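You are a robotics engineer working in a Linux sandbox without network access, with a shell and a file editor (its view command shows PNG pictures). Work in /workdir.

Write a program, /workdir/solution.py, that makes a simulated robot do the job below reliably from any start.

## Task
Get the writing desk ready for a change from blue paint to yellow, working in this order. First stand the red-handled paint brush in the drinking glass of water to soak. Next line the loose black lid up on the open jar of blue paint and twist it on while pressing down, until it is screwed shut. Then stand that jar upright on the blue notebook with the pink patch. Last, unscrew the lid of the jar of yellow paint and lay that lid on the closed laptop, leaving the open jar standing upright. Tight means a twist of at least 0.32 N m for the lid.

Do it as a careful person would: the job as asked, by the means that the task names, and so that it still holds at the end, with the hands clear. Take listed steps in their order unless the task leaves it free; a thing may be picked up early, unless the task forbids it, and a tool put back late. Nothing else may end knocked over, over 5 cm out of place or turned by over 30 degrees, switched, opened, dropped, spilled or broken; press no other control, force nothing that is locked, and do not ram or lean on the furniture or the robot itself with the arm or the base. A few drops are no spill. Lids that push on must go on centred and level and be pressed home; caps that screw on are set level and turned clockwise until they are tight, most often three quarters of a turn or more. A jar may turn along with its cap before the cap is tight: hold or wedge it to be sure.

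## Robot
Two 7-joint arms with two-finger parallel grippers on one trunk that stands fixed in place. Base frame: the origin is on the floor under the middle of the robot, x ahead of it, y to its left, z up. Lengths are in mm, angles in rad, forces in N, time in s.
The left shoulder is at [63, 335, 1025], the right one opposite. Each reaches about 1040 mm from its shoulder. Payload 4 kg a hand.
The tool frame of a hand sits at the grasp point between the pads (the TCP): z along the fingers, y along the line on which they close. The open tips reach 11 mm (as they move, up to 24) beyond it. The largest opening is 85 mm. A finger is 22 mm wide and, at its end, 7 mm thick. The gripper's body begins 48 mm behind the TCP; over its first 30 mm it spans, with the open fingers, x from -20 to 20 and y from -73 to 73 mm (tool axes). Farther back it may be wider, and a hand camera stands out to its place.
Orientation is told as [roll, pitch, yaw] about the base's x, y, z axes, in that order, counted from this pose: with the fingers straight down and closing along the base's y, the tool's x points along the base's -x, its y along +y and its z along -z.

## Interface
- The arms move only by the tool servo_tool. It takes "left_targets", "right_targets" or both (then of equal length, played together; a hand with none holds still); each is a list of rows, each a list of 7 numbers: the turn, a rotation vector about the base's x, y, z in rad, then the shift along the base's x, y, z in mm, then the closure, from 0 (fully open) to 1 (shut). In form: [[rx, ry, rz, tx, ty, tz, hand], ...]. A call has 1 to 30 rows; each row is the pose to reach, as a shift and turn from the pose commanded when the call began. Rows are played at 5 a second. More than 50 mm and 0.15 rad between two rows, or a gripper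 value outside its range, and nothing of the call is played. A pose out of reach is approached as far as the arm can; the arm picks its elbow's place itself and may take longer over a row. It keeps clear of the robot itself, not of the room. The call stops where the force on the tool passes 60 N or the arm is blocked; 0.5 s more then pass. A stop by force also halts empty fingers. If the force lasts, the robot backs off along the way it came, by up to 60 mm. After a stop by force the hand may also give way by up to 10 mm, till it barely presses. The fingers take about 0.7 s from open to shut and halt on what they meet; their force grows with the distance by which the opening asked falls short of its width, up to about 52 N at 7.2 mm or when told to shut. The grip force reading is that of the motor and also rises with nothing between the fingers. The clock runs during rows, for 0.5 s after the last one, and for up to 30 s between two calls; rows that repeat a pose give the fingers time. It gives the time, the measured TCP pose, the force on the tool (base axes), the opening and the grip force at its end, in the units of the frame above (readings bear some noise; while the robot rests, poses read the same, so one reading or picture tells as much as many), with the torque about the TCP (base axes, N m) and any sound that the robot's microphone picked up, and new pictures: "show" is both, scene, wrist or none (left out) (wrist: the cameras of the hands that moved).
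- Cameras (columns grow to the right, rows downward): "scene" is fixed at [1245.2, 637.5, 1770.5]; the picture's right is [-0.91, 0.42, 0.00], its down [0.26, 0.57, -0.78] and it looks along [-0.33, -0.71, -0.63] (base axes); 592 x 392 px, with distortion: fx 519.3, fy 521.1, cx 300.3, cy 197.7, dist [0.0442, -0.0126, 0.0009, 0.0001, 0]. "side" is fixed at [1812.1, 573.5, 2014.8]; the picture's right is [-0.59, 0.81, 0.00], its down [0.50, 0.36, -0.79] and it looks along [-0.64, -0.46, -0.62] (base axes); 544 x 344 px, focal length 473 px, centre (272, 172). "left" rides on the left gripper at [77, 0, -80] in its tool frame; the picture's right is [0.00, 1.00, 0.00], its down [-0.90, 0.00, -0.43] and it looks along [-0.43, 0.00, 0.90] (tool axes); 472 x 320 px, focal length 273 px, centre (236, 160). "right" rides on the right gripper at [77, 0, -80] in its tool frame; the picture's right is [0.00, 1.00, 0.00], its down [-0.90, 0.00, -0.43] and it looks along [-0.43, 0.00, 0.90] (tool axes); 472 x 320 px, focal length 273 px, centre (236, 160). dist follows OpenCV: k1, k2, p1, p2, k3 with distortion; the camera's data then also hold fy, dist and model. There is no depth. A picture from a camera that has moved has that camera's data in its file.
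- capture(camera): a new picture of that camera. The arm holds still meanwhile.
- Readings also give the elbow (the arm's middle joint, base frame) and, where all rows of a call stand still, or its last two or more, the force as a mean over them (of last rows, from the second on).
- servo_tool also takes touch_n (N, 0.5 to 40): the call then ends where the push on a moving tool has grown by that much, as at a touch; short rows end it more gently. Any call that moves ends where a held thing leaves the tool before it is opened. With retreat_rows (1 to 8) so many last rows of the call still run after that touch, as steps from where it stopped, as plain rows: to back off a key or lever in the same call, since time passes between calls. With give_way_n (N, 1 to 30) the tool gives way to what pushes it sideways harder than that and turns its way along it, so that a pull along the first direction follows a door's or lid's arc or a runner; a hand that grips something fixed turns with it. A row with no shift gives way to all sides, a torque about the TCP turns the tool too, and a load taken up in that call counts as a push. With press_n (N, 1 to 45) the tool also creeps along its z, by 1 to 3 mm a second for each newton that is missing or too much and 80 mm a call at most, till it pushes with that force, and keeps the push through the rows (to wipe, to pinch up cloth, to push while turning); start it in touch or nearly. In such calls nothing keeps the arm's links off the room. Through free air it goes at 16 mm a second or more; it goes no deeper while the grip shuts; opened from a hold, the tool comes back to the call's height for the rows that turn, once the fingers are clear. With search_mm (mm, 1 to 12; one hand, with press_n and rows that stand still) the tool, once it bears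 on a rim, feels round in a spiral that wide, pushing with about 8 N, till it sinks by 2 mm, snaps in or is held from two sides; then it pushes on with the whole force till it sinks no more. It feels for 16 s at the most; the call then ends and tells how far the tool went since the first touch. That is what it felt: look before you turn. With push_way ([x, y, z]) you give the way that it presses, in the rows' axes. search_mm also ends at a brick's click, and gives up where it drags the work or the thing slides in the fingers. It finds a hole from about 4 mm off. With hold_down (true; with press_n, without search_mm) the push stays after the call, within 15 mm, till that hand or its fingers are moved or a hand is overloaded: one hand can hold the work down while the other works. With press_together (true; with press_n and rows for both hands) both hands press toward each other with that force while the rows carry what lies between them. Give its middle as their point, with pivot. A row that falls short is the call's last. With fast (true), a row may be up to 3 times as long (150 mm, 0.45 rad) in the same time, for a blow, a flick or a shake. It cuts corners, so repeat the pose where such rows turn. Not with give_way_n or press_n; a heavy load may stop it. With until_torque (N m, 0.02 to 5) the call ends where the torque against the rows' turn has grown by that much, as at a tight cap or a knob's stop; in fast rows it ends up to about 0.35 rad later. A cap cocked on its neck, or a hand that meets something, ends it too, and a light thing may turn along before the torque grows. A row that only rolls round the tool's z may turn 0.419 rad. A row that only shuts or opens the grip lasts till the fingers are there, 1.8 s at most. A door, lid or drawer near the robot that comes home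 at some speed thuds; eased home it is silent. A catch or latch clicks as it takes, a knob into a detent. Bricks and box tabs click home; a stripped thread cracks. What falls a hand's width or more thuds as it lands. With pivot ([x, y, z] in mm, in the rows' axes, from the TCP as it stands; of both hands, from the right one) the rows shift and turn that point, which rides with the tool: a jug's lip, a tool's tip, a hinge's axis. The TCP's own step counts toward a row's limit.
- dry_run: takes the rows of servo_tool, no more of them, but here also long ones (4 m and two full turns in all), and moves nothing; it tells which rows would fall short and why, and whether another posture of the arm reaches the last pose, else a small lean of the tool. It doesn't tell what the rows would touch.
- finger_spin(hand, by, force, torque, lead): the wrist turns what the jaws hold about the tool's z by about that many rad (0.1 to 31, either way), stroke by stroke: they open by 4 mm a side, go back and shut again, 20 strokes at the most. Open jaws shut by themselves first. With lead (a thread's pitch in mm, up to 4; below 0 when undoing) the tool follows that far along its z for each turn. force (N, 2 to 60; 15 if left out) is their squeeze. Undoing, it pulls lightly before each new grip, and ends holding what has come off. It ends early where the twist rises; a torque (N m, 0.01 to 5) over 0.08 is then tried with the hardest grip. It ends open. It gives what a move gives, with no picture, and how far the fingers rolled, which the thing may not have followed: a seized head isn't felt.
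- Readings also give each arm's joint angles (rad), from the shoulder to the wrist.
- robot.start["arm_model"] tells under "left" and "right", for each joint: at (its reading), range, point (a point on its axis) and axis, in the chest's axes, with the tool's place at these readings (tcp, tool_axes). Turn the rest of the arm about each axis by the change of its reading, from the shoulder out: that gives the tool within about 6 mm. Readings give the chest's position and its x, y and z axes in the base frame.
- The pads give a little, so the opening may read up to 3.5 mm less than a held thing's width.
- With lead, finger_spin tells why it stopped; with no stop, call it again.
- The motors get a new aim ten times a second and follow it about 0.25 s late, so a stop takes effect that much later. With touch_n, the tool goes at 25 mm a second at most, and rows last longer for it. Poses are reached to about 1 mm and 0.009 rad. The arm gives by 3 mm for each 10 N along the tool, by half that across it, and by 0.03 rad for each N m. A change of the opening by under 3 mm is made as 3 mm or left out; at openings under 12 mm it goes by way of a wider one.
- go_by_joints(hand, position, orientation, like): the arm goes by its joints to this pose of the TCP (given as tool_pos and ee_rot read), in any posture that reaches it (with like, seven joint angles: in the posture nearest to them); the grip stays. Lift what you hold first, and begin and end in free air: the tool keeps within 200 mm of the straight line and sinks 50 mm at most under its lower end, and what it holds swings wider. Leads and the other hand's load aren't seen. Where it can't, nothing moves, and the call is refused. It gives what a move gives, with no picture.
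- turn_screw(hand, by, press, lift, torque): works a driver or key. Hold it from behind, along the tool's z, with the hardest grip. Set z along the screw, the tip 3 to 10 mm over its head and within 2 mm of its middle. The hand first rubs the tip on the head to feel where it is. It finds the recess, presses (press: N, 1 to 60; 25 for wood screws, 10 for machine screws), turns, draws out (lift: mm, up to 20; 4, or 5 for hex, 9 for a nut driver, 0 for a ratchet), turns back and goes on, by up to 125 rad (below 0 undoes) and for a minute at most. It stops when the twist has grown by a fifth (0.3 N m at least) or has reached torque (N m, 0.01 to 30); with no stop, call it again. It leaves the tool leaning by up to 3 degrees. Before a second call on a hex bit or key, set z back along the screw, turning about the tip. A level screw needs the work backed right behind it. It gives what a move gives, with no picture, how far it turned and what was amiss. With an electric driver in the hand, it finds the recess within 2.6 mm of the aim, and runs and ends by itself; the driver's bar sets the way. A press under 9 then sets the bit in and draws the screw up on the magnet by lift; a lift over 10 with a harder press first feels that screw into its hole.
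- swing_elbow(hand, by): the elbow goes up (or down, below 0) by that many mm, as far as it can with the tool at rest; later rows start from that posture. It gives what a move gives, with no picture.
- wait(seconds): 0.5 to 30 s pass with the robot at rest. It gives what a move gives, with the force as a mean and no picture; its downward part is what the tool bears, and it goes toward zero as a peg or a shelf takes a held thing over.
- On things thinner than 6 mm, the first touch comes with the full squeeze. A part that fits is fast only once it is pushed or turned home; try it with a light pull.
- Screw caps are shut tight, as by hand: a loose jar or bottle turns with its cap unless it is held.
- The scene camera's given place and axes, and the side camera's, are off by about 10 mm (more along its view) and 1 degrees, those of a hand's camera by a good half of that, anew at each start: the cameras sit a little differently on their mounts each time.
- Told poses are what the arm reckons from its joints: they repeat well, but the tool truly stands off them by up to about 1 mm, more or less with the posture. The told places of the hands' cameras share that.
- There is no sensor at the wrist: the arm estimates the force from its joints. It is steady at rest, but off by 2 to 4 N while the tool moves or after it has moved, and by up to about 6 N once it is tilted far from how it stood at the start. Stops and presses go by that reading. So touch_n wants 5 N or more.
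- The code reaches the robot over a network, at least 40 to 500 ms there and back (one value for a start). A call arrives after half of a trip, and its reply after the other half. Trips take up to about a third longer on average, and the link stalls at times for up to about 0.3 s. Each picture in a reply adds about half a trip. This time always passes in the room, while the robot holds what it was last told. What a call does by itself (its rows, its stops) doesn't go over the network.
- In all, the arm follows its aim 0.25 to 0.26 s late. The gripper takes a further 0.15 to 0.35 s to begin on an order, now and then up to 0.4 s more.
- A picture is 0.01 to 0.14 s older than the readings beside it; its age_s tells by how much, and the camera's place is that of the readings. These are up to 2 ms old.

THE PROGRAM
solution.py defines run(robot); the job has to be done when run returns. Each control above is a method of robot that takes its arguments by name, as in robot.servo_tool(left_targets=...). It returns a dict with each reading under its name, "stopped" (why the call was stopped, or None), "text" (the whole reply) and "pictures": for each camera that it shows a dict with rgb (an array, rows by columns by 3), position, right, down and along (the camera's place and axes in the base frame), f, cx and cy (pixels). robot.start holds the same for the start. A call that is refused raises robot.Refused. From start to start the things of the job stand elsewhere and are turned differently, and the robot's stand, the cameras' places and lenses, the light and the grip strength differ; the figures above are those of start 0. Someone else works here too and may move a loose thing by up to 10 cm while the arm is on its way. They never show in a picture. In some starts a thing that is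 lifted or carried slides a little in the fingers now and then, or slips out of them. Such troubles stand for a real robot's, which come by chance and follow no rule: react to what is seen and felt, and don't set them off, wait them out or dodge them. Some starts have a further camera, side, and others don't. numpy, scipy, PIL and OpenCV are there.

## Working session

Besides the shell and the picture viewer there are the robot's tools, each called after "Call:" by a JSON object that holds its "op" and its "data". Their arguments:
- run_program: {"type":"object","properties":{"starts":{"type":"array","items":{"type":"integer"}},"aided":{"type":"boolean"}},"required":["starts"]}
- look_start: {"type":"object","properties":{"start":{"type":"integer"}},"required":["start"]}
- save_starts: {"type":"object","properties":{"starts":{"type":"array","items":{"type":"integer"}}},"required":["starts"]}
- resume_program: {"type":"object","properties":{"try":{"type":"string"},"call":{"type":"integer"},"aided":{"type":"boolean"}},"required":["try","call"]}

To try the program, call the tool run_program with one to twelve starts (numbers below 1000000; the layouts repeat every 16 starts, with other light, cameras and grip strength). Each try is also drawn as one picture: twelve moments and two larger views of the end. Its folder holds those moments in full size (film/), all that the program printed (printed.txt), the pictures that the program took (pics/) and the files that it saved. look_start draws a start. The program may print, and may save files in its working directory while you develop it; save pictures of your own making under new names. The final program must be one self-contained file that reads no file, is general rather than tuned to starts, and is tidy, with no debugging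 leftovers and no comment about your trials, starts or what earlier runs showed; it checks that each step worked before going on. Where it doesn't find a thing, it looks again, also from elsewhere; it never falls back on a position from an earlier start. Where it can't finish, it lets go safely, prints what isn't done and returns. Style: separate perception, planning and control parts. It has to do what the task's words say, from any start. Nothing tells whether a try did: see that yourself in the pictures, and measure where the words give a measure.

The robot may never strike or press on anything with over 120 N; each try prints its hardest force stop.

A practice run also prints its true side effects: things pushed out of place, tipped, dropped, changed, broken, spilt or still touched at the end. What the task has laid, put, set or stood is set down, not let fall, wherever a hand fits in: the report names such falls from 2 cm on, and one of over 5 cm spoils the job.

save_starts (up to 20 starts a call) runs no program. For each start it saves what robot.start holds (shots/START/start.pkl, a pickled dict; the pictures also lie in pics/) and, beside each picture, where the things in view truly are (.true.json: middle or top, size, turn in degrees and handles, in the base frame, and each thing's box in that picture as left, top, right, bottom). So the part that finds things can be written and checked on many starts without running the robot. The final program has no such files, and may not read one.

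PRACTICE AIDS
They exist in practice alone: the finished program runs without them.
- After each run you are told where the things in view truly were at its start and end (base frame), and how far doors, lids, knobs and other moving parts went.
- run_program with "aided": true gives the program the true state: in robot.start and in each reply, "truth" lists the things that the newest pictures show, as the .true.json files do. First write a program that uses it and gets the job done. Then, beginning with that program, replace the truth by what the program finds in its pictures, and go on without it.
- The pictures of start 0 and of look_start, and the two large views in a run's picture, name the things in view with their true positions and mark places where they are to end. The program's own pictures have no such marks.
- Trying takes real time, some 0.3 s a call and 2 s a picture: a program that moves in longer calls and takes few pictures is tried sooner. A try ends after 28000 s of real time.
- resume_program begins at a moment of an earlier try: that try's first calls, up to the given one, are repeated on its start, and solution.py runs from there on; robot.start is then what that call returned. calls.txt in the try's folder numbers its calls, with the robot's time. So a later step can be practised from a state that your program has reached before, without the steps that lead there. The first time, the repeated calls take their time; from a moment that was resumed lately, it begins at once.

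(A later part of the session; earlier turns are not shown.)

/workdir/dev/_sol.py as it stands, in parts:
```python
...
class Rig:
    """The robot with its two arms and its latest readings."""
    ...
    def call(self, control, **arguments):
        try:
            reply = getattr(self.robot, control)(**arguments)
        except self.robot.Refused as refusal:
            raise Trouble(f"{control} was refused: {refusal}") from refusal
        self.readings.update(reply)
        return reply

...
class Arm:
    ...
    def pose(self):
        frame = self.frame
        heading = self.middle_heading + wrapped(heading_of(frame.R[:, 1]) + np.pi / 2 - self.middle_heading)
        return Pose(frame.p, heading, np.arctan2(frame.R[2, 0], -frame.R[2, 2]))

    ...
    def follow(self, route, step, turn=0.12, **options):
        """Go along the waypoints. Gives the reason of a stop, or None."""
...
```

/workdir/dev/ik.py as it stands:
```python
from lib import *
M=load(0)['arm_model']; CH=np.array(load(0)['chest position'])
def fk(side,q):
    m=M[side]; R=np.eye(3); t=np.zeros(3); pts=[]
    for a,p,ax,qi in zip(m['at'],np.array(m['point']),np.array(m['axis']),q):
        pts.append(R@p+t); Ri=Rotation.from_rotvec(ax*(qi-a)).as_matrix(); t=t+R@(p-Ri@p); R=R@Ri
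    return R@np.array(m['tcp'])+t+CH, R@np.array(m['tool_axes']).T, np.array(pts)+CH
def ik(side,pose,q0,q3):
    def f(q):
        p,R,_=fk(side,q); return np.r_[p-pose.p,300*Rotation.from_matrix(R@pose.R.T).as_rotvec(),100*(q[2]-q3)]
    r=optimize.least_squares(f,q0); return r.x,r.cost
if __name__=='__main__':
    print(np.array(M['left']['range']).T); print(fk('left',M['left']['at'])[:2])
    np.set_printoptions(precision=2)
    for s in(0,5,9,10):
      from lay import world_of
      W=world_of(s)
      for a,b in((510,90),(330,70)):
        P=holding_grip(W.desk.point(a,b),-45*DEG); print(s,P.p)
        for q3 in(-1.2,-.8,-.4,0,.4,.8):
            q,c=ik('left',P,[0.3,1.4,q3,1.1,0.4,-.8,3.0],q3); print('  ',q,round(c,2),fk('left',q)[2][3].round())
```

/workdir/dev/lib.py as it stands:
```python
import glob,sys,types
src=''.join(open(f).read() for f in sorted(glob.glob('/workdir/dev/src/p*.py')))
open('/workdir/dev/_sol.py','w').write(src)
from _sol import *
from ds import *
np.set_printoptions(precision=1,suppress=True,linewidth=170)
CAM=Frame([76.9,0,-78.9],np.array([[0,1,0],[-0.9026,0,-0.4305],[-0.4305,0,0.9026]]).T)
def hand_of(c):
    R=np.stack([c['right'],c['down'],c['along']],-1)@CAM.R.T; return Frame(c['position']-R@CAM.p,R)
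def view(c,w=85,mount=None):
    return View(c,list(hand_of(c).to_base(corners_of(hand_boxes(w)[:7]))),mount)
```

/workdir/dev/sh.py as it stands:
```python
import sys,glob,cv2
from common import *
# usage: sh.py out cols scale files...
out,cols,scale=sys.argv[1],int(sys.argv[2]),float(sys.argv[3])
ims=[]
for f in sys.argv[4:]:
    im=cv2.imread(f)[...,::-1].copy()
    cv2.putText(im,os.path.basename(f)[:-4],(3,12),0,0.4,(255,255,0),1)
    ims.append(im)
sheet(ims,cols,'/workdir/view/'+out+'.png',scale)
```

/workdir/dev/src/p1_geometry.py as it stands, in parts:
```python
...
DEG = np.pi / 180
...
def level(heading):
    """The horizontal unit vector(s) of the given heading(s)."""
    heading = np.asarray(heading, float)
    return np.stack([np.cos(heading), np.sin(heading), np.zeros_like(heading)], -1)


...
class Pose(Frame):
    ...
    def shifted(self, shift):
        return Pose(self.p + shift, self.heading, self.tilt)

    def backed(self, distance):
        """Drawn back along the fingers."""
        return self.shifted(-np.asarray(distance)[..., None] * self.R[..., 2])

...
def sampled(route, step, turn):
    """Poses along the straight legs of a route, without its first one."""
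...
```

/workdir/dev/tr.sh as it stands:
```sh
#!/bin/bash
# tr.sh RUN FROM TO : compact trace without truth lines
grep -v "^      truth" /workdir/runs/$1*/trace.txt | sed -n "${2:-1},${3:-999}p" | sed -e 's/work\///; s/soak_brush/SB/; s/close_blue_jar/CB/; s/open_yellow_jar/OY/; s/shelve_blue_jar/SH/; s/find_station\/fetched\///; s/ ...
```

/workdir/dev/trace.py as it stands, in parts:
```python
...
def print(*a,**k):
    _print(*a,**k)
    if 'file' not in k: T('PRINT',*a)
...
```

```bash
cd /workdir/dev; cat x2.py | head -30; cat build.sh; python3 - <<'E'
from ik import *
np.set_printoptions(precision=2,suppress=True)
for s in('left','right'): print(s); print(np.array(M[s]['range']).T); print(np.array(M[s]['at'])); print(np.array(M[s]['point'])); print(np.array(M[s]['axis']))
print(fk('right',[-0.2,1.3,-1.1,1.5,2.3,1.9,-2.1]))
E
Q=1 W=200 ./tr.sh 017_start7 44 60
```

```text
def run(robot):
    rig=Rig(robot); L,R=rig.left,rig.right
    R.move(Pose([430,-370,1080],-180*DEG),step=FAST); R.move(Pose([430,-370,1080],-30*DEG),step=FAST)
    L.jump(Pose([600,60,1030],120*DEG,-55*DEG),[0.8,1.0,0.3,1.8,0.0,-1.0,2.5])
    for span in (690,710,718,724,728,731,734):
        wrist=SHOULDERS['right']+span*unit(np.array([1,0.05,0.2])); P=Pose(wrist,0.,35*DEG).backed(-WRIST_TO_TOOL)
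        T('SPAN',span,P.p.round(1))
        try: R.move(P,step=FAST if span==690 else SLOW,within=1.0)
        except Trouble as e: T(e)
        T(R.read('joint angles'),length(R.pose.backed(WRIST_TO_TOOL).p-SHOULDERS['right']))
        R.follow([P.shifted(-20*UP)],CREEP,touch_n=6)
#!/bin/bash
# build.sh [extra files...] -> solution.py ; with no args: final build
cd /workdir/dev; cat src/p*.py "$@" > /workdir/solution.py; python3 -m py_compile /workdir/solution.py && wc -l /workdir/solution.py
left
[[-3.05 -2.2  -3.05  0.03 -3.05 -2.04 -3.05]
 [ 3.05  2.2   3.05  2.53  3.05  2.04  3.05]]
[ 0.55  0.74 -0.18  0.73  0.12  1.68  2.47]
[[  60.   330.  -128.4]
 [  62.8  334.6    0. ]
 [ 186.4  265.5  155.7]
 [ 302.7  186.1  312.2]
 [ 460.8   52.4  336.7]
 [ 543.1  -13.2  348.7]
 [ 543.2  -13.4  181.3]]
[[ 0.    0.   -1.  ]
 [ 0.53  0.85  0.  ]
 [ 0.57 -0.35  0.74]
 [ 0.63  0.77 -0.12]
 [ 0.78 -0.62  0.11]
 [ 0.62  0.78  0.  ]
 [ 0.   -0.   -1.  ]]
right
[[-3.05 -2.2  -3.05  0.03 -3.05 -2.04 -3.05]
 [ 3.05  2.2   3.05  2.53  3.05  2.04  3.05]]
[ 0.3   0.2   0.87  1.53 -0.16  1.48 -2.57]
[[  60.  -330.  -128.4]
 [  61.6 -335.1    0. ]
 [ 104.  -328.9  206.1]
 [ 148.  -311.1  411.1]
 [ 325.5 -418.8  392. ]
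 [ 414.2 -476.1  382.8]
 [ 414.2 -475.9  215.4]]
[[ 0.    0.    1.  ]
 [-0.29  0.96  0.  ]
 [-0.19 -0.06 -0.98]
 [ 0.53  0.84 -0.15]
 [-0.84  0.54  0.09]
 [ 0.54  0.84  0.  ]
 [ 0.   -0.    1.  ]]
(array([ 741.73, -393.51,  929.32]), array([[ 0.22, -0.8 ,  0.57],
       [-0.19, -0.6 , -0.77],
       [ 0.96,  0.06, -0.28]]), array([[  60.1 , -329.9 ,  896.4 ],
       [  59.08, -335.15, 1024.8 ],
       [ 256.47, -381.75, 1081.17],
       [ 454.16, -418.84, 1142.98],
       [ 528.72, -242.  , 1061.5 ],
       [ 566.96, -153.65, 1017.14],
       [ 661.42, -283.42,  969.61]]))
   > find_held_brush [-174.7 0.0 21.6][1.00 0.00 -0.02] expected [-175.0 -0.0 21.5] 0.8s
39 82.8 SB/stand_brush/move R 5  [733.1 -452.1 1086.5] h-45.2 t74.0 w8.6 F [0 -1 0] Tz [0.09] oTz [0.09] q [0.1 0.6 -0.2 1.7 1.8 1.0 -2.2] 
40 89.2 SB/stand_brush R 28 {'touch_n': 7} [734.0 -450.2 947.1] h-45.1 t74.5 w8.6 F [-0 -2 2] Tz [0.24] oTz [0.08] q [0.1 0.9 -0.1 1.8 2.0 1.1 -2.6] 
41 SB/stand_brush/watch_glass/look left
   > glass_change 0.089 0.0s
42 91.5 SB/stand_brush/release/open_to R 2  [734.0 -450.2 947.1] h-45.1 t74.4 w36.4 F [-0 -2 2] Tz [0.23] oTz [0.08] q [0.1 0.9 -0.1 1.8 2.0 1.1 -2.6] 
43 93.8 SB/stand_brush/release/move R 8  [672.2 -389.0 971.4] h-45.1 t74.4 w36.4 F [-0 -2 2] Tz [-0.06] oTz [0.09] q [0.2 0.8 -0.2 1.9 1.9 1.3 -2.6] 
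44 95.7 survey/open_to R 2  [672.4 -389.3 971.2] h-45.1 t74.4 w85.0 F [-0 -2 2] Tz [-0.06] oTz [0.07] q [0.2 0.8 -0.2 1.9 1.9 1.3 -2.6] 
45 99.7 survey/stand_back/travel/move R 14  [429.9 -369.9 1080.0] h-29.9 t-0.0 w85.0 F [-1 0 1] Tz [-0.01] oTz [-0.30] q [-0.8 0.2 -0.9 1.6 0.2 1.4 -0.6] 
46 survey/look left
47 102.5 survey/travel/move R 7  [493.4 -503.5 1056.1] h-10.3 t24.8 w85.0 F [0 -1 0] Tz [0.27] oTz [-0.36] q [-1.3 0.2 -1.0 1.8 0.2 0.8 0.1] 
48 survey/look right
49 106.0 survey/travel/move R 8  [483.0 -428.7 1047.0] h-39.7 t48.1 w85.0 F [1 -0 0] Tz [0.07] oTz [-0.42] q [-1.6 -0.3 -1.5 2.2 0.6 0.3 -1.2] 
50 survey/look right
51 108.9 survey/travel/move R 8  [633.6 -305.1 1045.4] h-45.1 t45.0 w85.0 F [1 0 -1] Tz [-0.17] oTz [-0.33] q [-2.2 -0.6 -2.1 1.6 0.2 0.7 -1.1] 
52 survey/look right
53 113.7 survey/travel/move R 15  [735.2 -424.0 1056.5] h35.4 t26.0 w85.0 F [0 -1 2] Tz [-0.16] oTz [-0.19] q [-3.1 -1.0 -1.7 0.9 -1.5 1.7 1.3] 
```

```bash
cd /workdir/dev; Q=1 W=220 ./tr.sh 017_start15 1 400 | grep -n -A70 "OY/" | head -110 | cut -c1-215
```

```text
183:164 369.4 OY/hold_jar/open_to L 2  [631.8 -19.5 1030.0] h119.8 t-55.1 w78.4 F [-0 2 1] Tz [-0.24] oTz [-0.03] q [0.9 0.7 1.1 1.7 1.4 -1.2 1.8] 
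184:165 373.5 OY/hold_jar/travel/move L 12  [751.1 -127.6 796.0] h134.8 t-84.9 w78.4 F [1 1 -0] Tz [-0.24] oTz [-0.14] q [0.8 1.5 0.7 1.4 0.1 -1.2 2.4] 
185:166 375.1 OY/hold_jar/open_to R 2  [870.7 -192.6 1080.5] h15.0 t52.2 w66.0 F [-2 -0 -0] Tz [-0.14] oTz [-0.19] q [-0.2 0.9 -0.9 1.1 1.0 0.6 -0.5] 
186:167 377.9 OY/hold_jar/travel/move R 9  [768.2 -172.8 917.5] h-24.9 t36.0 w66.0 F [-2 -1 4] Tz [0.10] oTz [-0.23] q [0.3 0.8 -0.3 1.2 0.9 0.9 -1.4] 
187:168 OY/hold_jar/look_again/look right
188-   > find_again yellow_jar [819.7 -197.5 761.0] 0.0s
189:169 380.9 OY/hold_jar/move L 9  [813.9 -192.2 787.7] h134.9 t-84.9 w78.4 F [1 2 -1] Tz [-0.53] oTz [0.10] q [0.8 1.6 0.7 1.0 0.1 -0.9 2.4] 
190:170 383.1 OY/hold_jar/grasp/open_to L 2  [814.2 -192.0 788.2] h134.9 t-84.9 w59.6 g46 F [0 2 -1] Tz [-0.48] oTz [0.11] q [0.8 1.6 0.7 1.0 0.1 -0.9 2.4] 
191:171 OY/hold_jar/look_again/look right
192-   > find_again yellow_jar [818.6 -199.1 761.0] 0.0s
193:172 385.7 OY/unscrew/travel/move R 7  [785.1 -151.8 916.9] h-55.0 t35.6 w66.0 F [-1 -3 1] Tz [0.13] oTz [-0.43] q [0.5 1.2 -0.1 0.5 0.8 1.5 -1.5] 
194:173 388.0 OY/unscrew/move R 8  [815.5 -195.1 844.3] h-55.0 t36.0 w66.0 F [-1 1 1] Tz [0.09] oTz [-0.43] q [0.4 1.3 -0.1 0.5 0.8 1.3 -1.5] 
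195:174 390.2 OY/unscrew/grasp/open_to R 2  [815.6 -194.5 845.1] h-55.0 t36.0 w50.4 g48 F [-0 1 2] Tz [0.05] oTz [-0.48] q [0.4 1.3 -0.1 0.5 0.8 1.3 -1.5] 
196:175 393.7 OY/unscrew/twist R 14  [812.8 -200.2 845.8] h4.7 t36.2 w50.4 F [-2 -1 3] Tz [-0.29] oTz [-0.13] q [-0.0 1.0 -0.5 1.3 1.0 0.5 -0.9] 
197:176 395.3 OY/unscrew/regrip_lid/open_to R 2  [812.7 -199.9 845.5] h4.7 t36.2 w61.2 F [-1 1 3] Tz [-0.07] oTz [-0.12] q [-0.0 1.0 -0.5 1.3 1.0 0.5 -0.9] 
198:177 396.2 OY/unscrew/regrip_lid R 1  [813.5 -200.3 850.6] h4.7 t36.2 w61.2 F [-1 0 2] Tz [-0.14] oTz [-0.15] q [-0.0 1.0 -0.5 1.3 1.0 0.5 -0.9] 
199:178 399.2 OY/unscrew/regrip_lid/move R 12  [815.5 -194.1 844.4] h-54.8 t35.9 w61.2 F [-0 0 1] Tz [0.00] oTz [-0.18] q [0.4 1.3 -0.1 0.5 0.8 1.3 -1.5] 
200:179 401.4 OY/unscrew/regrip_lid/grasp/open_to R 2  [815.0 -194.3 844.8] h-54.7 t36.0 w50.8 g47 F [-1 0 2] Tz [0.02] oTz [-0.20] q [0.4 1.3 -0.1 0.5 0.8 1.3 -1.5] 
201:180 404.9 OY/unscrew/twist R 14  [812.3 -200.3 845.5] h4.6 t36.1 w50.8 F [-3 -0 2] Tz [-0.36] oTz [-0.02] q [-0.0 1.0 -0.4 1.3 1.0 0.5 -0.9] 
202:181 406.4 OY/unscrew/regrip_lid/open_to R 2  [813.3 -200.1 845.7] h4.6 t36.1 w61.2 F [-2 0 4] Tz [-0.24] oTz [-0.18] q [-0.0 1.0 -0.5 1.3 1.0 0.5 -0.9] 
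203:182 407.4 OY/unscrew/regrip_lid R 1  [812.7 -199.9 850.6] h4.7 t35.9 w61.2 F [-0 -0 1] Tz [-0.18] oTz [-0.20] q [-0.0 1.0 -0.5 1.3 1.0 0.5 -0.8] 
204:183 410.4 OY/unscrew/regrip_lid/move R 12  [816.1 -194.5 845.8] h-55.2 t35.8 w61.2 F [-1 -1 2] Tz [0.20] oTz [-0.12] q [0.4 1.3 -0.1 0.5 0.8 1.3 -1.5] 
205:184 412.6 OY/unscrew/regrip_lid/grasp/open_to R 2  [815.7 -194.9 845.6] h-54.9 t35.9 w50.4 g48 F [0 -1 2] Tz [-0.02] oTz [-0.12] q [0.4 1.3 -0.1 0.5 0.8 1.3 -1.5] 
206:185 416.1 OY/unscrew/twist R 14  [813.3 -200.1 846.5] h4.9 t36.0 w50.4 F [-2 0 1] Tz [-0.44] oTz [0.08] q [-0.0 1.0 -0.5 1.3 1.0 0.5 -0.8] 
207:186 417.8 OY/unscrew/regrip_lid/open_to R 2  [814.1 -199.8 846.6] h4.9 t36.0 w60.8 F [-0 -0 2] Tz [-0.16] oTz [-0.21] q [-0.0 1.0 -0.4 1.3 1.0 0.5 -0.8] 
208:187 418.7 OY/unscrew/regrip_lid R 1  [813.6 -199.8 851.0] h4.9 t36.2 w60.8 F [-1 -1 0] Tz [-0.27] oTz [-0.22] q [-0.0 1.0 -0.5 1.3 1.0 0.5 -0.8] 
209:188 421.8 OY/unscrew/regrip_lid/move R 12  [815.8 -194.4 847.0] h-54.9 t35.6 w60.8 F [-1 -1 1] Tz [0.25] oTz [-0.18] q [0.4 1.3 -0.1 0.5 0.8 1.3 -1.5] 
210:189 423.8 OY/unscrew/regrip_lid/grasp/open_to R 2  [815.8 -195.3 847.6] h-55.0 t35.7 w50.4 g47 F [-2 -1 2] Tz [0.09] oTz [-0.16] q [0.4 1.3 -0.1 0.5 0.8 1.3 -1.5] 
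211:190 427.4 OY/unscrew/twist R 14  [813.2 -200.4 848.2] h5.1 t36.0 w50.4 F [-1 -1 4] Tz [-0.25] oTz [0.11] q [-0.0 1.0 -0.5 1.3 1.0 0.5 -0.8] 
212:191 428.9 OY/unscrew/regrip_lid/open_to R 2  [813.5 -198.9 847.0] h5.1 t35.8 w61.2 F [0 1 1] Tz [-0.18] oTz [0.12] q [-0.0 1.0 -0.4 1.3 1.0 0.5 -0.8] 
213:192 429.8 OY/unscrew/regrip_lid R 1  [814.1 -199.3 852.2] h5.0 t36.0 w61.2 F [-0 -1 0] Tz [-0.09] oTz [0.12] q [-0.0 1.0 -0.5 1.3 1.0 0.5 -0.8] 
214:193 432.9 OY/unscrew/regrip_lid/move R 12  [815.7 -195.0 846.8] h-55.1 t35.6 w61.2 F [-4 -0 1] Tz [0.24] oTz [0.15] q [0.4 1.3 -0.1 0.5 0.7 1.3 -1.5] 
215:194 435.1 OY/unscrew/regrip_lid/grasp/open_to R 2  [815.5 -195.0 846.8] h-55.0 t35.6 w50.8 g48 F [-4 -0 1] Tz [0.22] oTz [0.18] q [0.4 1.3 -0.1 0.5 0.7 1.3 -1.5] 
216:195 438.6 OY/unscrew/twist R 14  [813.4 -200.2 848.1] h5.1 t35.9 w50.8 F [-4 -1 2] Tz [-0.31] oTz [-0.13] q [-0.0 1.0 -0.4 1.3 1.0 0.5 -0.8] 
217:196 440.2 OY/unscrew/regrip_lid/open_to R 2  [813.3 -199.9 848.1] h4.9 t35.9 w61.6 F [-2 0 2] Tz [-0.12] oTz [-0.23] q [-0.0 1.0 -0.4 1.3 1.0 0.5 -0.8] 
218:197 441.1 OY/unscrew/regrip_lid R 1  [813.4 -200.0 852.6] h4.9 t35.9 w61.6 F [-2 0 2] Tz [-0.17] oTz [-0.24] q [-0.0 1.0 -0.4 1.3 1.0 0.5 -0.8] 
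219:198 444.2 OY/unscrew/regrip_lid/move R 12  [815.3 -194.3 846.8] h-55.2 t35.8 w61.6 F [-3 -0 1] Tz [0.08] oTz [-0.23] q [0.4 1.3 -0.1 0.5 0.7 1.3 -1.5] 
220:199 446.4 OY/unscrew/regrip_lid/grasp/open_to R 2  [815.4 -195.1 847.5] h-55.0 t35.9 w50.4 g48 F [-3 -0 2] Tz [0.09] oTz [-0.23] q [0.4 1.3 -0.1 0.5 0.7 1.3 -1.5] 
221:200 449.8 OY/unscrew/twist R 14  [813.4 -200.2 848.9] h4.9 t36.0 w50.4 F [-3 -2 1] Tz [-0.09] oTz [-0.51] q [-0.0 1.0 -0.4 1.3 1.0 0.5 -0.8] 
222:201 452.9 OY/unscrew/creep R 12 {'touch_n': 8} [813.7 -199.3 866.3] h5.0 t36.1 w50.4 F [-2 -0 -1] Tz [-0.41] oTz [-0.37] q [-0.0 0.9 -0.5 1.3 0.9 0.5 -0.8] 
223:202 454.6 OY/free_jar/open_to L 2  [813.9 -192.1 787.8] h134.9 t-85.0 w78.8 F [1 1 -0] Tz [-0.39] oTz [-0.41] q [0.8 1.6 0.7 1.0 0.1 -0.9 2.4] 
224:203 457.1 OY/free_jar/move L 8  [751.1 -129.1 796.6] h134.9 t-85.0 w78.8 F [1 0 -1] Tz [-0.25] oTz [-0.41] q [0.8 1.5 0.7 1.4 0.1 -1.2 2.4] 
225-   > plan_carry lid lid_grip h5 t36 lift8 to [966.8 -328.2 778.0] 3.2s
226:204 466.9 OY/lay_lid/carry/move R 30  [932.1 -319.3 821.1] h5.0 t36.0 w50.4 F [-2 2 2] Tz [-0.31] oTz [-0.19] q [-0.2 1.3 -0.7 0.7 0.8 0.7 -0.2] 
227:205 468.6 OY/lay_lid/carry/move R 5  [962.4 -327.7 820.6] h5.0 t35.8 w50.4 F [-5 -1 2] Tz [-0.08] oTz [-0.30] q [-0.1 1.4 -0.7 0.3 0.8 0.9 -0.0] 
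228:206 472.3 OY/lay_lid/carry/touch_down/creep R 15 {'touch_n': 6.0} [963.0 -327.6 803.1] h5.0 t36.4 w50.4 F [-3 1 6] Tz [-0.02] oTz [-0.30] q [-0.1 1.4 -0.7 0.4 0.8 0.8 -0.1] 
229-PRINT While trying to lay the yellow jar's lid on the laptop: the right hand felt nothing where it expected to.
230-207 475.2 let_go/travel/move R 9  [812.3 -199.9 874.6] h5.0 t35.5 w50.4 F [-4 0 -0] Tz [-0.10] oTz [-0.38] q [-0.1 0.9 -0.5 1.3 0.9 0.5 -0.8] 
231-208 476.1 let_go/travel/move R 1  [813.5 -200.6 879.4] h5.1 t36.0 w50.4 F [-2 0 -2] Tz [-0.18] oTz [-0.37] q [-0.1 0.9 -0.5 1.3 1.0 0.5 -0.8] 
232-209 480.8 let_go/touch_down/creep R 25 {'touch_n': 6.0} [813.5 -200.6 855.0] h5.0 t35.9 w50.4 F [-1 -1 2] Tz [-0.06] oTz [-0.35] q [-0.0 1.0 -0.5 1.3 1.0 0.5 -0.8] @ 20: TOUCH
233-210 482.5 let_go/touch_down/creep R 9 {'touch_n': 6.0} [813.9 -200.5 854.8] h5.0 t35.9 w50.4 F [-2 -0 2] Tz [-0.19] oTz [-0.32] q [-0.0 1.0 -0.5 1.3 1.0 0.5 -0.8] @ 5: TOUCH
234-211 484.0 let_go/release/open_to R 2  [813.9 -200.5 854.5] h5.0 t35.9 w66.8 F [-1 0 2] Tz [-0.21] oTz [-0.32] q [-0.0 1.0 -0.5 1.3 1.0 0.5 -0.8] 
235-212 486.3 let_go/release/move R 8  [761.0 -205.5 926.7] h5.1 t36.0 w66.8 F [0 1 0] Tz [-0.31] oTz [-0.25] q [-0.1 0.8 -0.5 1.4 0.9 0.5 -0.8] 
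236-213 487.8 survey/open_to R 2  [761.2 -205.2 927.2] h5.0 t35.9 w84.8 F [-0 1 0] Tz [-0.27] oTz [-0.24] q [-0.1 0.8 -0.5 1.4 0.9 0.5 -0.8] 
237-214 491.6 survey/stand_back/travel/move R 14  [429.9 -369.6 1080.4] h-30.1 t0.3 w84.8 F [0 2 0] Tz [-0.13] oTz [-0.24] q [-0.7 0.2 -0.7 1.6 0.1 1.4 -0.6] 
238-215 495.7 survey/stand_back/travel/move L 12  [632.3 -19.1 1030.3] h120.0 t-54.9 w78.8 F [0 1 -0] Tz [0.03] oTz [-0.08] q [1.0 0.8 1.3 1.7 1.3 -1.3 1.8] 
239-216 496.7 survey/stand_back/jump L 0  [632.3 -19.5 1030.3] h119.8 t-55.0 w78.8 F [0 0 -0] Tz [0.03] oTz [-0.09] q [1.0 0.8 1.2 1.7 1.4 -1.3 1.8] 
240-217 497.6 survey/stand_back/jump/move L 1  [631.1 -19.6 1030.2] h119.9 t-54.9 w78.8 F [0 1 -0] Tz [-0.06] oTz [-0.09] q [1.0 0.8 1.2 1.7 1.4 -1.3 1.8] 
241-218 survey/look left
242-219 500.3 survey/travel/move R 7  [527.4 -467.6 1055.9] h-10.1 t24.9 w84.8 F [-1 -0 2] Tz [0.01] oTz [-0.09] q [-0.9 0.2 -0.7 1.7 0.1 0.8 -0.0] 
243-220 survey/look right
244-221 503.9 survey/travel/move R 8  [518.1 -391.3 1047.6] h-40.2 t48.1 w84.8 F [-2 -2 0] Tz [0.22] oTz [-0.21] q [-0.0 0.1 -0.3 2.1 1.2 0.8 -1.8] 
245-222 survey/look right
246-223 506.8 survey/travel/move R 8  [667.1 -268.4 1045.3] h-45.0 t44.9 w84.8 F [-2 -2 3] Tz [0.23] oTz [-0.19] q [0.2 0.6 -0.4 1.4 1.1 1.2 -1.7] 
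247-224 survey/look right
248-225 511.0 survey/travel/move R 15  [775.8 -394.9 1056.1] h40.1 t24.8 w84.8 F [-2 -1 1] Tz [0.01] oTz [-0.18] q [-0.5 1.0 -1.2 0.5 0.7 1.5 0.6] 
249-226 survey/look right
250-227 513.7 survey/travel/move R 7  [802.4 -261.3 1056.1] h10.0 t35.3 w84.8 F [-2 -0 1] Tz [-0.16] oTz [0.00] q [-0.3 0.8 -0.9 1.1 0.8 0.9 -0.3] 
251-228 survey/look right
252-229 516.1 survey/travel/move R 5  [870.8 -192.4 1080.7] h14.7 t51.9 w84.8 F [-4 -2 1] Tz [-0.13] oTz [-0.02] q [-0.2 0.8 -0.8 1.1 0.9 0.6 -0.4] 
253-230 survey/look right
254-   > find_things {'yellow_jar', 'blue_jar'} glass [829.8 -444.7 761.0] blue_jar [583.0 -480.4 772.0] yellow_jar [819.7 -199.1 761.0] lid None brush [853.9 -465.0 878.4][0.33 -0.27 0.90] nb [575.1 -503.9 772.0] l
255:231 519.9 OY/hold_jar/open_to L 2  [631.5 -19.9 1029.9] h119.9 t-54.9 w78.8 F [-0 0 -0] Tz [-0.04] oTz [-0.12] q [1.0 0.8 1.2 1.7 1.4 -1.3 1.8] 
256:232 523.9 OY/hold_jar/travel/move L 12  [750.5 -130.0 795.9] h135.0 t-85.4 w78.8 F [1 0 -0] Tz [-0.45] oTz [-0.04] q [0.9 1.5 0.7 1.4 0.1 -1.2 2.4] 
257:233 525.3 OY/hold_jar/open_to R 2  [870.5 -192.6 1081.1] h14.7 t51.9 w66.0 F [-4 -3 1] Tz [-0.04] oTz [-0.38] q [-0.2 0.8 -0.8 1.1 0.9 0.6 -0.4] 
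258:234 528.1 OY/hold_jar/travel/move R 9  [767.4 -174.8 916.6] h-24.9 t36.1 w66.0 F [-1 -0 2] Tz [-0.03] oTz [-0.40] q [0.3 0.8 -0.1 1.2 0.8 0.8 -1.3] 
259:235 OY/hold_jar/look_again/look right
260-   > find_again yellow_jar [819.5 -200.1 761.0] 0.0s
261:236 530.9 OY/hold_jar/move L 9  [813.5 -194.1 787.6] h134.5 t-84.8 w78.8 F [1 1 -1] Tz [-0.29] oTz [-0.02] q [0.8 1.6 0.7 1.0 0.1 -0.9 2.4] 
262:237 533.3 OY/hold_jar/grasp/open_to L 2  [813.9 -194.5 788.4] h134.5 t-84.8 w59.6 g47 F [1 1 -1] Tz [-0.26] oTz [-0.03] q [0.8 1.6 0.7 1.0 0.1 -0.9 2.4] 
263:238 OY/hold_jar/look_again/look right
264-   > find_again yellow_jar [818.2 -201.7 761.0] 0.0s
265:239 536.0 OY/unscrew/travel/move R 7  [784.9 -154.0 916.4] h-55.1 t35.8 w66.0 F [-3 -1 2] Tz [0.16] oTz [-0.12] q [0.5 1.2 -0.1 0.5 0.7 1.4 -1.5] 
266:240 538.2 OY/unscrew/move R 8  [814.9 -198.5 845.1] h-55.1 t35.8 w66.0 F [-2 0 1] Tz [0.20] oTz [-0.13] q [0.4 1.3 -0.0 0.5 0.7 1.3 -1.5] 
267:241 540.9 OY/unscrew/grasp/open_to R 2  [815.7 -197.5 844.8] h-55.0 t36.0 w50.8 g47 F [-2 -0 1] Tz [0.23] oTz [-0.19] q [0.4 1.3 -0.0 0.5 0.7 1.3 -1.5] 
268:242 544.4 OY/unscrew/twist R 14  [811.9 -199.5 846.2] h3.8 t36.0 w50.4 F [-3 2 2] Tz [-0.87] oTz [0.49] q [0.0 0.9 -0.4 1.3 0.9 0.4 -0.8] 
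269:243 545.9 OY/unscrew/regrip_lid/open_to R 2  [812.8 -201.9 845.8] h4.9 t36.2 w61.2 F [-3 -0 1] Tz [0.05] oTz [-0.19] q [0.0 0.9 -0.4 1.3 0.9 0.4 -0.8] 
270:244 546.7 OY/unscrew/regrip_lid R 1  [813.0 -201.9 851.0] h4.7 t36.2 w61.2 F [-4 -0 -2] Tz [-0.06] oTz [-0.18] q [-0.0 0.9 -0.4 1.3 0.9 0.4 -0.8] 
271:245 549.8 OY/unscrew/regrip_lid/move R 12  [815.0 -197.2 845.4] h-54.7 t35.9 w61.2 F [-1 -1 1] Tz [0.08] oTz [-0.31] q [0.4 1.3 -0.0 0.5 0.7 1.3 -1.5] 
272:246 552.0 OY/unscrew/regrip_lid/grasp/open_to R 2  [814.8 -197.3 845.3] h-54.7 t35.9 w50.8 g47 F [-2 -0 1] Tz [0.08] oTz [-0.16] q [0.4 1.3 -0.0 0.5 0.7 1.3 -1.5] 
273:247 555.5 OY/unscrew/twist R 14  [814.1 -199.1 847.8] h1.8 t36.2 w50.0 F [1 5 0] Tz [-2.21] oTz [1.58] q [0.0 0.9 -0.3 1.3 0.9 0.4 -0.9] 
274:248 557.0 OY/unscrew/regrip_lid/open_to R 2  [813.0 -202.3 845.3] h4.9 t36.3 w61.6 F [-1 2 2] Tz [-0.25] oTz [-0.15] q [-0.0 0.9 -0.4 1.3 0.9 0.4 -0.8] 
275:249 557.9 OY/unscrew/regrip_lid R 1  [812.5 -202.1 849.2] h5.0 t36.0 w61.6 F [-0 2 -1] Tz [-0.27] oTz [-0.31] q [-0.0 0.9 -0.4 1.3 0.9 0.4 -0.8] 
276:250 561.0 OY/unscrew/regrip_lid/move R 12  [815.6 -198.4 846.4] h-55.0 t35.7 w61.6 F [-1 -1 2] Tz [0.12] oTz [-0.17] q [0.4 1.3 -0.0 0.5 0.7 1.3 -1.5] 
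277:251 563.2 OY/unscrew/regrip_lid/grasp/open_to R 2  [815.1 -199.0 847.5] h-54.9 t35.7 w50.0 g47 F [-3 -2 3] Tz [0.06] oTz [-0.20] q [0.4 1.3 -0.0 0.5 0.7 1.3 -1.5] 
278:252 566.7 OY/unscrew/twist R 14  [814.9 -198.4 849.4] h5.3 t36.1 w50.0 F [-1 5 0] Tz [-0.20] oTz [-0.17] q [-0.0 0.9 -0.4 1.3 0.9 0.4 -0.8] 
279:253 568.2 OY/unscrew/regrip_lid/open_to R 2  [815.1 -202.0 847.9] h4.8 t35.8 w61.6 F [-2 3 1] Tz [-0.29] oTz [-0.22] q [-0.0 0.9 -0.4 1.3 0.9 0.4 -0.8] 
280:254 569.1 OY/unscrew/regrip_lid R 1  [815.0 -201.8 853.1] h4.8 t35.8 w61.6 F [-3 2 0] Tz [-0.28] oTz [-0.13] q [-0.0 0.9 -0.4 1.3 0.9 0.4 -0.8] 
281:255 572.2 OY/unscrew/regrip_lid/move R 12  [815.0 -197.5 845.1] h-54.8 t35.9 w61.2 F [1 -2 -0] Tz [-0.05] oTz [-0.30] q [0.4 1.3 -0.0 0.5 0.7 1.3 -1.5] 
282:256 574.4 OY/unscrew/regrip_lid/grasp/open_to R 2  [815.0 -198.3 845.8] h-54.9 t36.1 w50.0 g47 F [-3 -2 1] Tz [0.05] oTz [-0.18] q [0.4 1.3 -0.0 0.5 0.7 1.3 -1.5] 
283:257 578.4 OY/unscrew/twist R 14  [818.2 -200.9 849.2] h4.3 t36.6 w44.8 F [7 4 -1] Tz [-0.76] oTz [0.03] q [0.0 0.9 -0.4 1.3 0.9 0.4 -0.8] 
284:258 580.9 OY/unscrew/regrip_lid/open_to R 2  [820.3 -198.4 850.1] h3.9 t36.9 w61.2 F [0 1 -0] Tz [-0.38] oTz [-0.01] q [0.0 0.9 -0.3 1.3 0.9 0.4 -0.8] 
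285:259 581.9 OY/unscrew/regrip_lid R 1  [814.4 -201.5 851.3] h4.7 t36.2 w61.2 F [2 4 -2] Tz [-0.39] oTz [-0.07] q [-0.0 0.9 -0.4 1.3 0.9 0.4 -0.8] 
286:260 585.2 OY/unscrew/regrip_lid/move R 12  [814.9 -198.7 847.0] h-54.3 t35.8 w60.8 F [-0 -0 -0] Tz [-0.07] oTz [-0.10] q [0.4 1.2 0.0 0.5 0.6 1.3 -1.5] 
287:261 587.2 OY/unscrew/regrip_lid/grasp/open_to R 2  [814.5 -198.9 847.7] h-54.9 t35.8 w49.6 g47 F [-2 0 2] Tz [-0.01] oTz [-0.06] q [0.4 1.2 0.0 0.5 0.6 1.3 -1.5] 
288:262 590.7 OY/unscrew/twist R 14  [814.7 -197.6 849.5] h5.6 t36.4 w49.6 F [1 6 3] Tz [-0.29] oTz [-0.11] q [0.0 0.9 -0.4 1.3 0.9 0.4 -0.8] 
289:263 593.0 OY/unscrew/regrip_lid/open_to R 2  [815.3 -195.2 850.4] h6.0 t36.8 w61.2 F [-1 1 2] Tz [-0.20] oTz [-0.09] q [0.0 0.9 -0.4 1.3 0.9 0.4 -0.8] 
290:264 593.9 OY/unscrew/regrip_lid R 1  [814.5 -201.5 852.7] h5.3 t36.0 w61.6 F [-1 4 2] Tz [-0.29] oTz [-0.16] q [0.0 0.9 -0.4 1.3 0.9 0.4 -0.7] 
291:265 597.1 OY/unscrew/regrip_lid/move R 12  [814.9 -199.1 847.6] h-55.2 t35.8 w61.2 F [-2 -1 2] Tz [0.13] oTz [-0.30] q [0.4 1.3 0.0 0.5 0.6 1.3 -1.5] 
292:266 599.3 OY/unscrew/regrip_lid/grasp/open_to R 2  [814.4 -199.4 847.9] h-55.2 t35.8 w49.6 g48 F [-3 -1 2] Tz [0.15] oTz [-0.38] q [0.4 1.3 0.0 0.5 0.6 1.3 -1.5] 
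```

```bash
cd /workdir/dev; cat > x3.py <<'E'

def run(robot):
    rig=Rig(robot); L,R=rig.left,rig.right
    R.closure=1-36/85
    print(L.pose.p,L.pose.backed(309).p,R.pose.backed(309).p)
    rows=R.rows(sampled([R.pose,R.pose.backed(90)],12,.1))
    print(robot.dry_run(right_targets=rows)['text'][:900])
    print(rig.call('servo_tool',right_targets=rows)['text'][:600])
    for k in range(4):
        L.closure=0; L.follow([L.pose.shifted(25*level(45*DEG))],30)
        print(L.pose.p,robot.dry_run(right_targets=rows)['text'][:500])
E
./build.sh x3.py
```

```text
1645 /workdir/solution.py
```

Call:
{"op": "resume_program", "data": {"try": "017_start0", "call": 67}}

```text
start 0: the program ran to its end; ended at 180 s after 10 calls; force stops 0; side effects: none; picture: runs/018_start0/film.png
truly, at the start (base frame, mm): paint brush middle [469.0, -532.0, 776.0], turned -135.0 degrees; water glass top [742.0, -366.0, 770.0], turned 94.0 degrees; paint jar middle [815.0, -496.0, 795.0], turned -139.0 degrees; notebook middle [541.0, -541.0, 766.0], turned 138.0 degrees; paint jar middle [785.0, -234.0, 795.0], turned 135.0 degrees; laptop middle [1088.0, -288.0, 766.0], turned 46.0 degrees; desk lamp arm middle [621.0, -737.0, 1034.0], turned to -0.3 degrees (shut -10.0, open 80.0); desk lamp head middle [683.0, -682.0, 1223.0], turned to 0.0 degrees (shut -50.0, open 10.0); lid middle [616.0, -389.0, 769.0], turned 134.0 degrees; lid middle [786.0, -234.0, 826.0], turned 135.0 degrees; desk lamp switch middle [598.0, -670.0, 795.0], turned to -0.0 degrees (shut 0.0, open 50.0); potted snake plant middle [375.0, -847.0, 895.0], turned 135.0 degrees; charm drawing middle [567.0, -878.0, 1145.0], turned 171.0 degrees; desk lamp middle [617.0, -695.0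, 789.0], turned 135.0 degrees; charm drawing middle [568.0, -878.0, 1009.0], turned 171.0 degrees; drinking glass middle [742.0, -366.0, 823.0], turned 94.0 degrees
truly, at the end (base frame, mm): paint brush middle [760.0, -390.0, 878.0], turned -138.0 degrees; water glass top [742.0, -366.0, 770.0], turned 94.0 degrees; paint jar middle [654.0, -336.0, 795.0], turned -109.0 degrees; notebook middle [541.0, -541.0, 766.0], turned 138.0 degrees; paint jar middle [785.0, -234.0, 795.0], turned 135.0 degrees; laptop middle [1088.0, -288.0, 766.0], turned 46.0 degrees; drinking glass middle [742.0, -366.0, 823.0], turned 94.0 degrees; lid middle [786.0, -234.0, 826.0], turned 135.0 degrees; lid middle [616.0, -389.0, 769.0], turned 134.0 degrees; brush pen middle [926.0, -578.0, 995.0], turned -135.0 degrees; woven desk mat middle [934.0, -276.0, 761.0], its own corners [[1313.0, -157.0, 761.0], [1058.0, 103.0, 761.0], [558.0, -386.0, 761.0], [812.0, -645.0, 761.0]], 100% lying open; reminder note middle [997.0, -558.0, 977.0], turned -135.0 degrees; binder clip jaw middle [875.0, -590.0, 1139.0], turned to -0.0 degrees (shut 0.0, open 30.0); binder clip jaw middle [852.0, -613.0, 1139.0], turned to -0.0 degrees (shut 0.0, open 30.0); pin box middle [1004.0, -467.0, 1168.0], turned -135.0 degrees; greeting note middle [1089.0, -466.0, 960.0], turned -135.0 degrees
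truly, parts that move: desk lamp arm turns from -10 (shut) to 80 (open) degrees: -0.3 at the start, -0.3 to -0.3 on the way, -0.3 at the end; desk lamp head turns from -50 (shut) to 10 (open) degrees: 0 at the start, 0 to 0 on the way, 0 at the end; desk lamp switch turns from 0 (shut) to 50 (open) degrees: -0 at the start, -0 to -0 on the way, -0 at the end; binder clip jaw turns from 0 (shut) to 30 (open) degrees: -0 at the start, -0 to -0 on the way, -0 at the end; binder clip jaw turns from 0 (shut) to 30 (open) degrees: -0 at the start, -0 to -0 on the way, -0 at the end; binder clip jaw turns from 0 (shut) to 30 (open) degrees: -0 at the start, -0 to -0 on the way, -0 at the end; binder clip jaw turns from 0 (shut) to 30 (open) degrees: -0 at the start, -0 to -0 on the way, -0 at the end; binder clip jaw turns from 0 (shut) to 30 (open) degrees: -0 at the start, -0 to -0 on the way, -0 at the end
[ 604.7  -79.  1028.4] [ 479.08563791  140.35518884 1206.12262986] [ 563.79551267 -154.19545049 1031.86685889]
right hand would fall short: row 1, 2, 3, 4, 5, 6, 7, 8 (row 1: the arm would meet the other arm; short by 11.0 mm and 0.0 rad; no clear posture reaches the last pose from here; it does with the tool turned by [0.052, -0.052, 0.244] rad about the base axes)
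clock: 174.4
left_tool_pos: [604.7, -79.0, 1028.4]
left_ee_rot: [0.004, -0.958, -1.054]
left_ft_force: [0.6, -1.1, 0.5]
left_ft_torque: [0.36, -0.07, -0.22]
left_grip_width: 85.2
left_gripper_force: 0.2
left_joint angles: [1.058, 0.686, 1.03, 1.714, 1.398, -1.042, 1.778]
left_elbow: [200.0, 98.0, 1346.9]
right_tool_pos: [755.1, -383.3, 951.9]
right_ee_rot: [-0.014, 1.309, 2.253]
right_ft_force: [-0.2, 0.5, -0.8]
right_ft_torque: [-0.1, -0.01, 0.22]
right_grip_width: 36.3
right_gripper_force: 0.1
right_joint angles: [-0.208, 1.274, -1.117, 1.513, 2.344, 1.869, -2.119]
right_elbow: [449.9, -421.
[ 622.7  -62.  1029.3] right hand would fall short: row 5, 6, 7, 8 (row 5: the arm would meet the other arm; short by 13.0 mm and 0.0 rad; no clear posture reaches the last pose from here; it does with the tool turned by [0.052, -0.052, 0.244] rad about the base axes)
[ 639.6  -43.3 1028.8] every row is in reach
[ 658.1  -25.9 1029.2] every row is in reach
[ 675.    -8.6 1029. ] every row is in reach
```

```bash
cd /workdir/dev; ls ../runs/017_start15/pics | tail -12; python3 sh.py a 3 1.4 $(ls ../runs/017_start15/pics/*right.png | tail -6)
```

```text
326_right.json
326_right.png
328_right.json
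328_right.png
330_right.json
330_right.png
333_right.json
333_right.png
335_right.json
335_right.png
337_right.json
337_right.png
```

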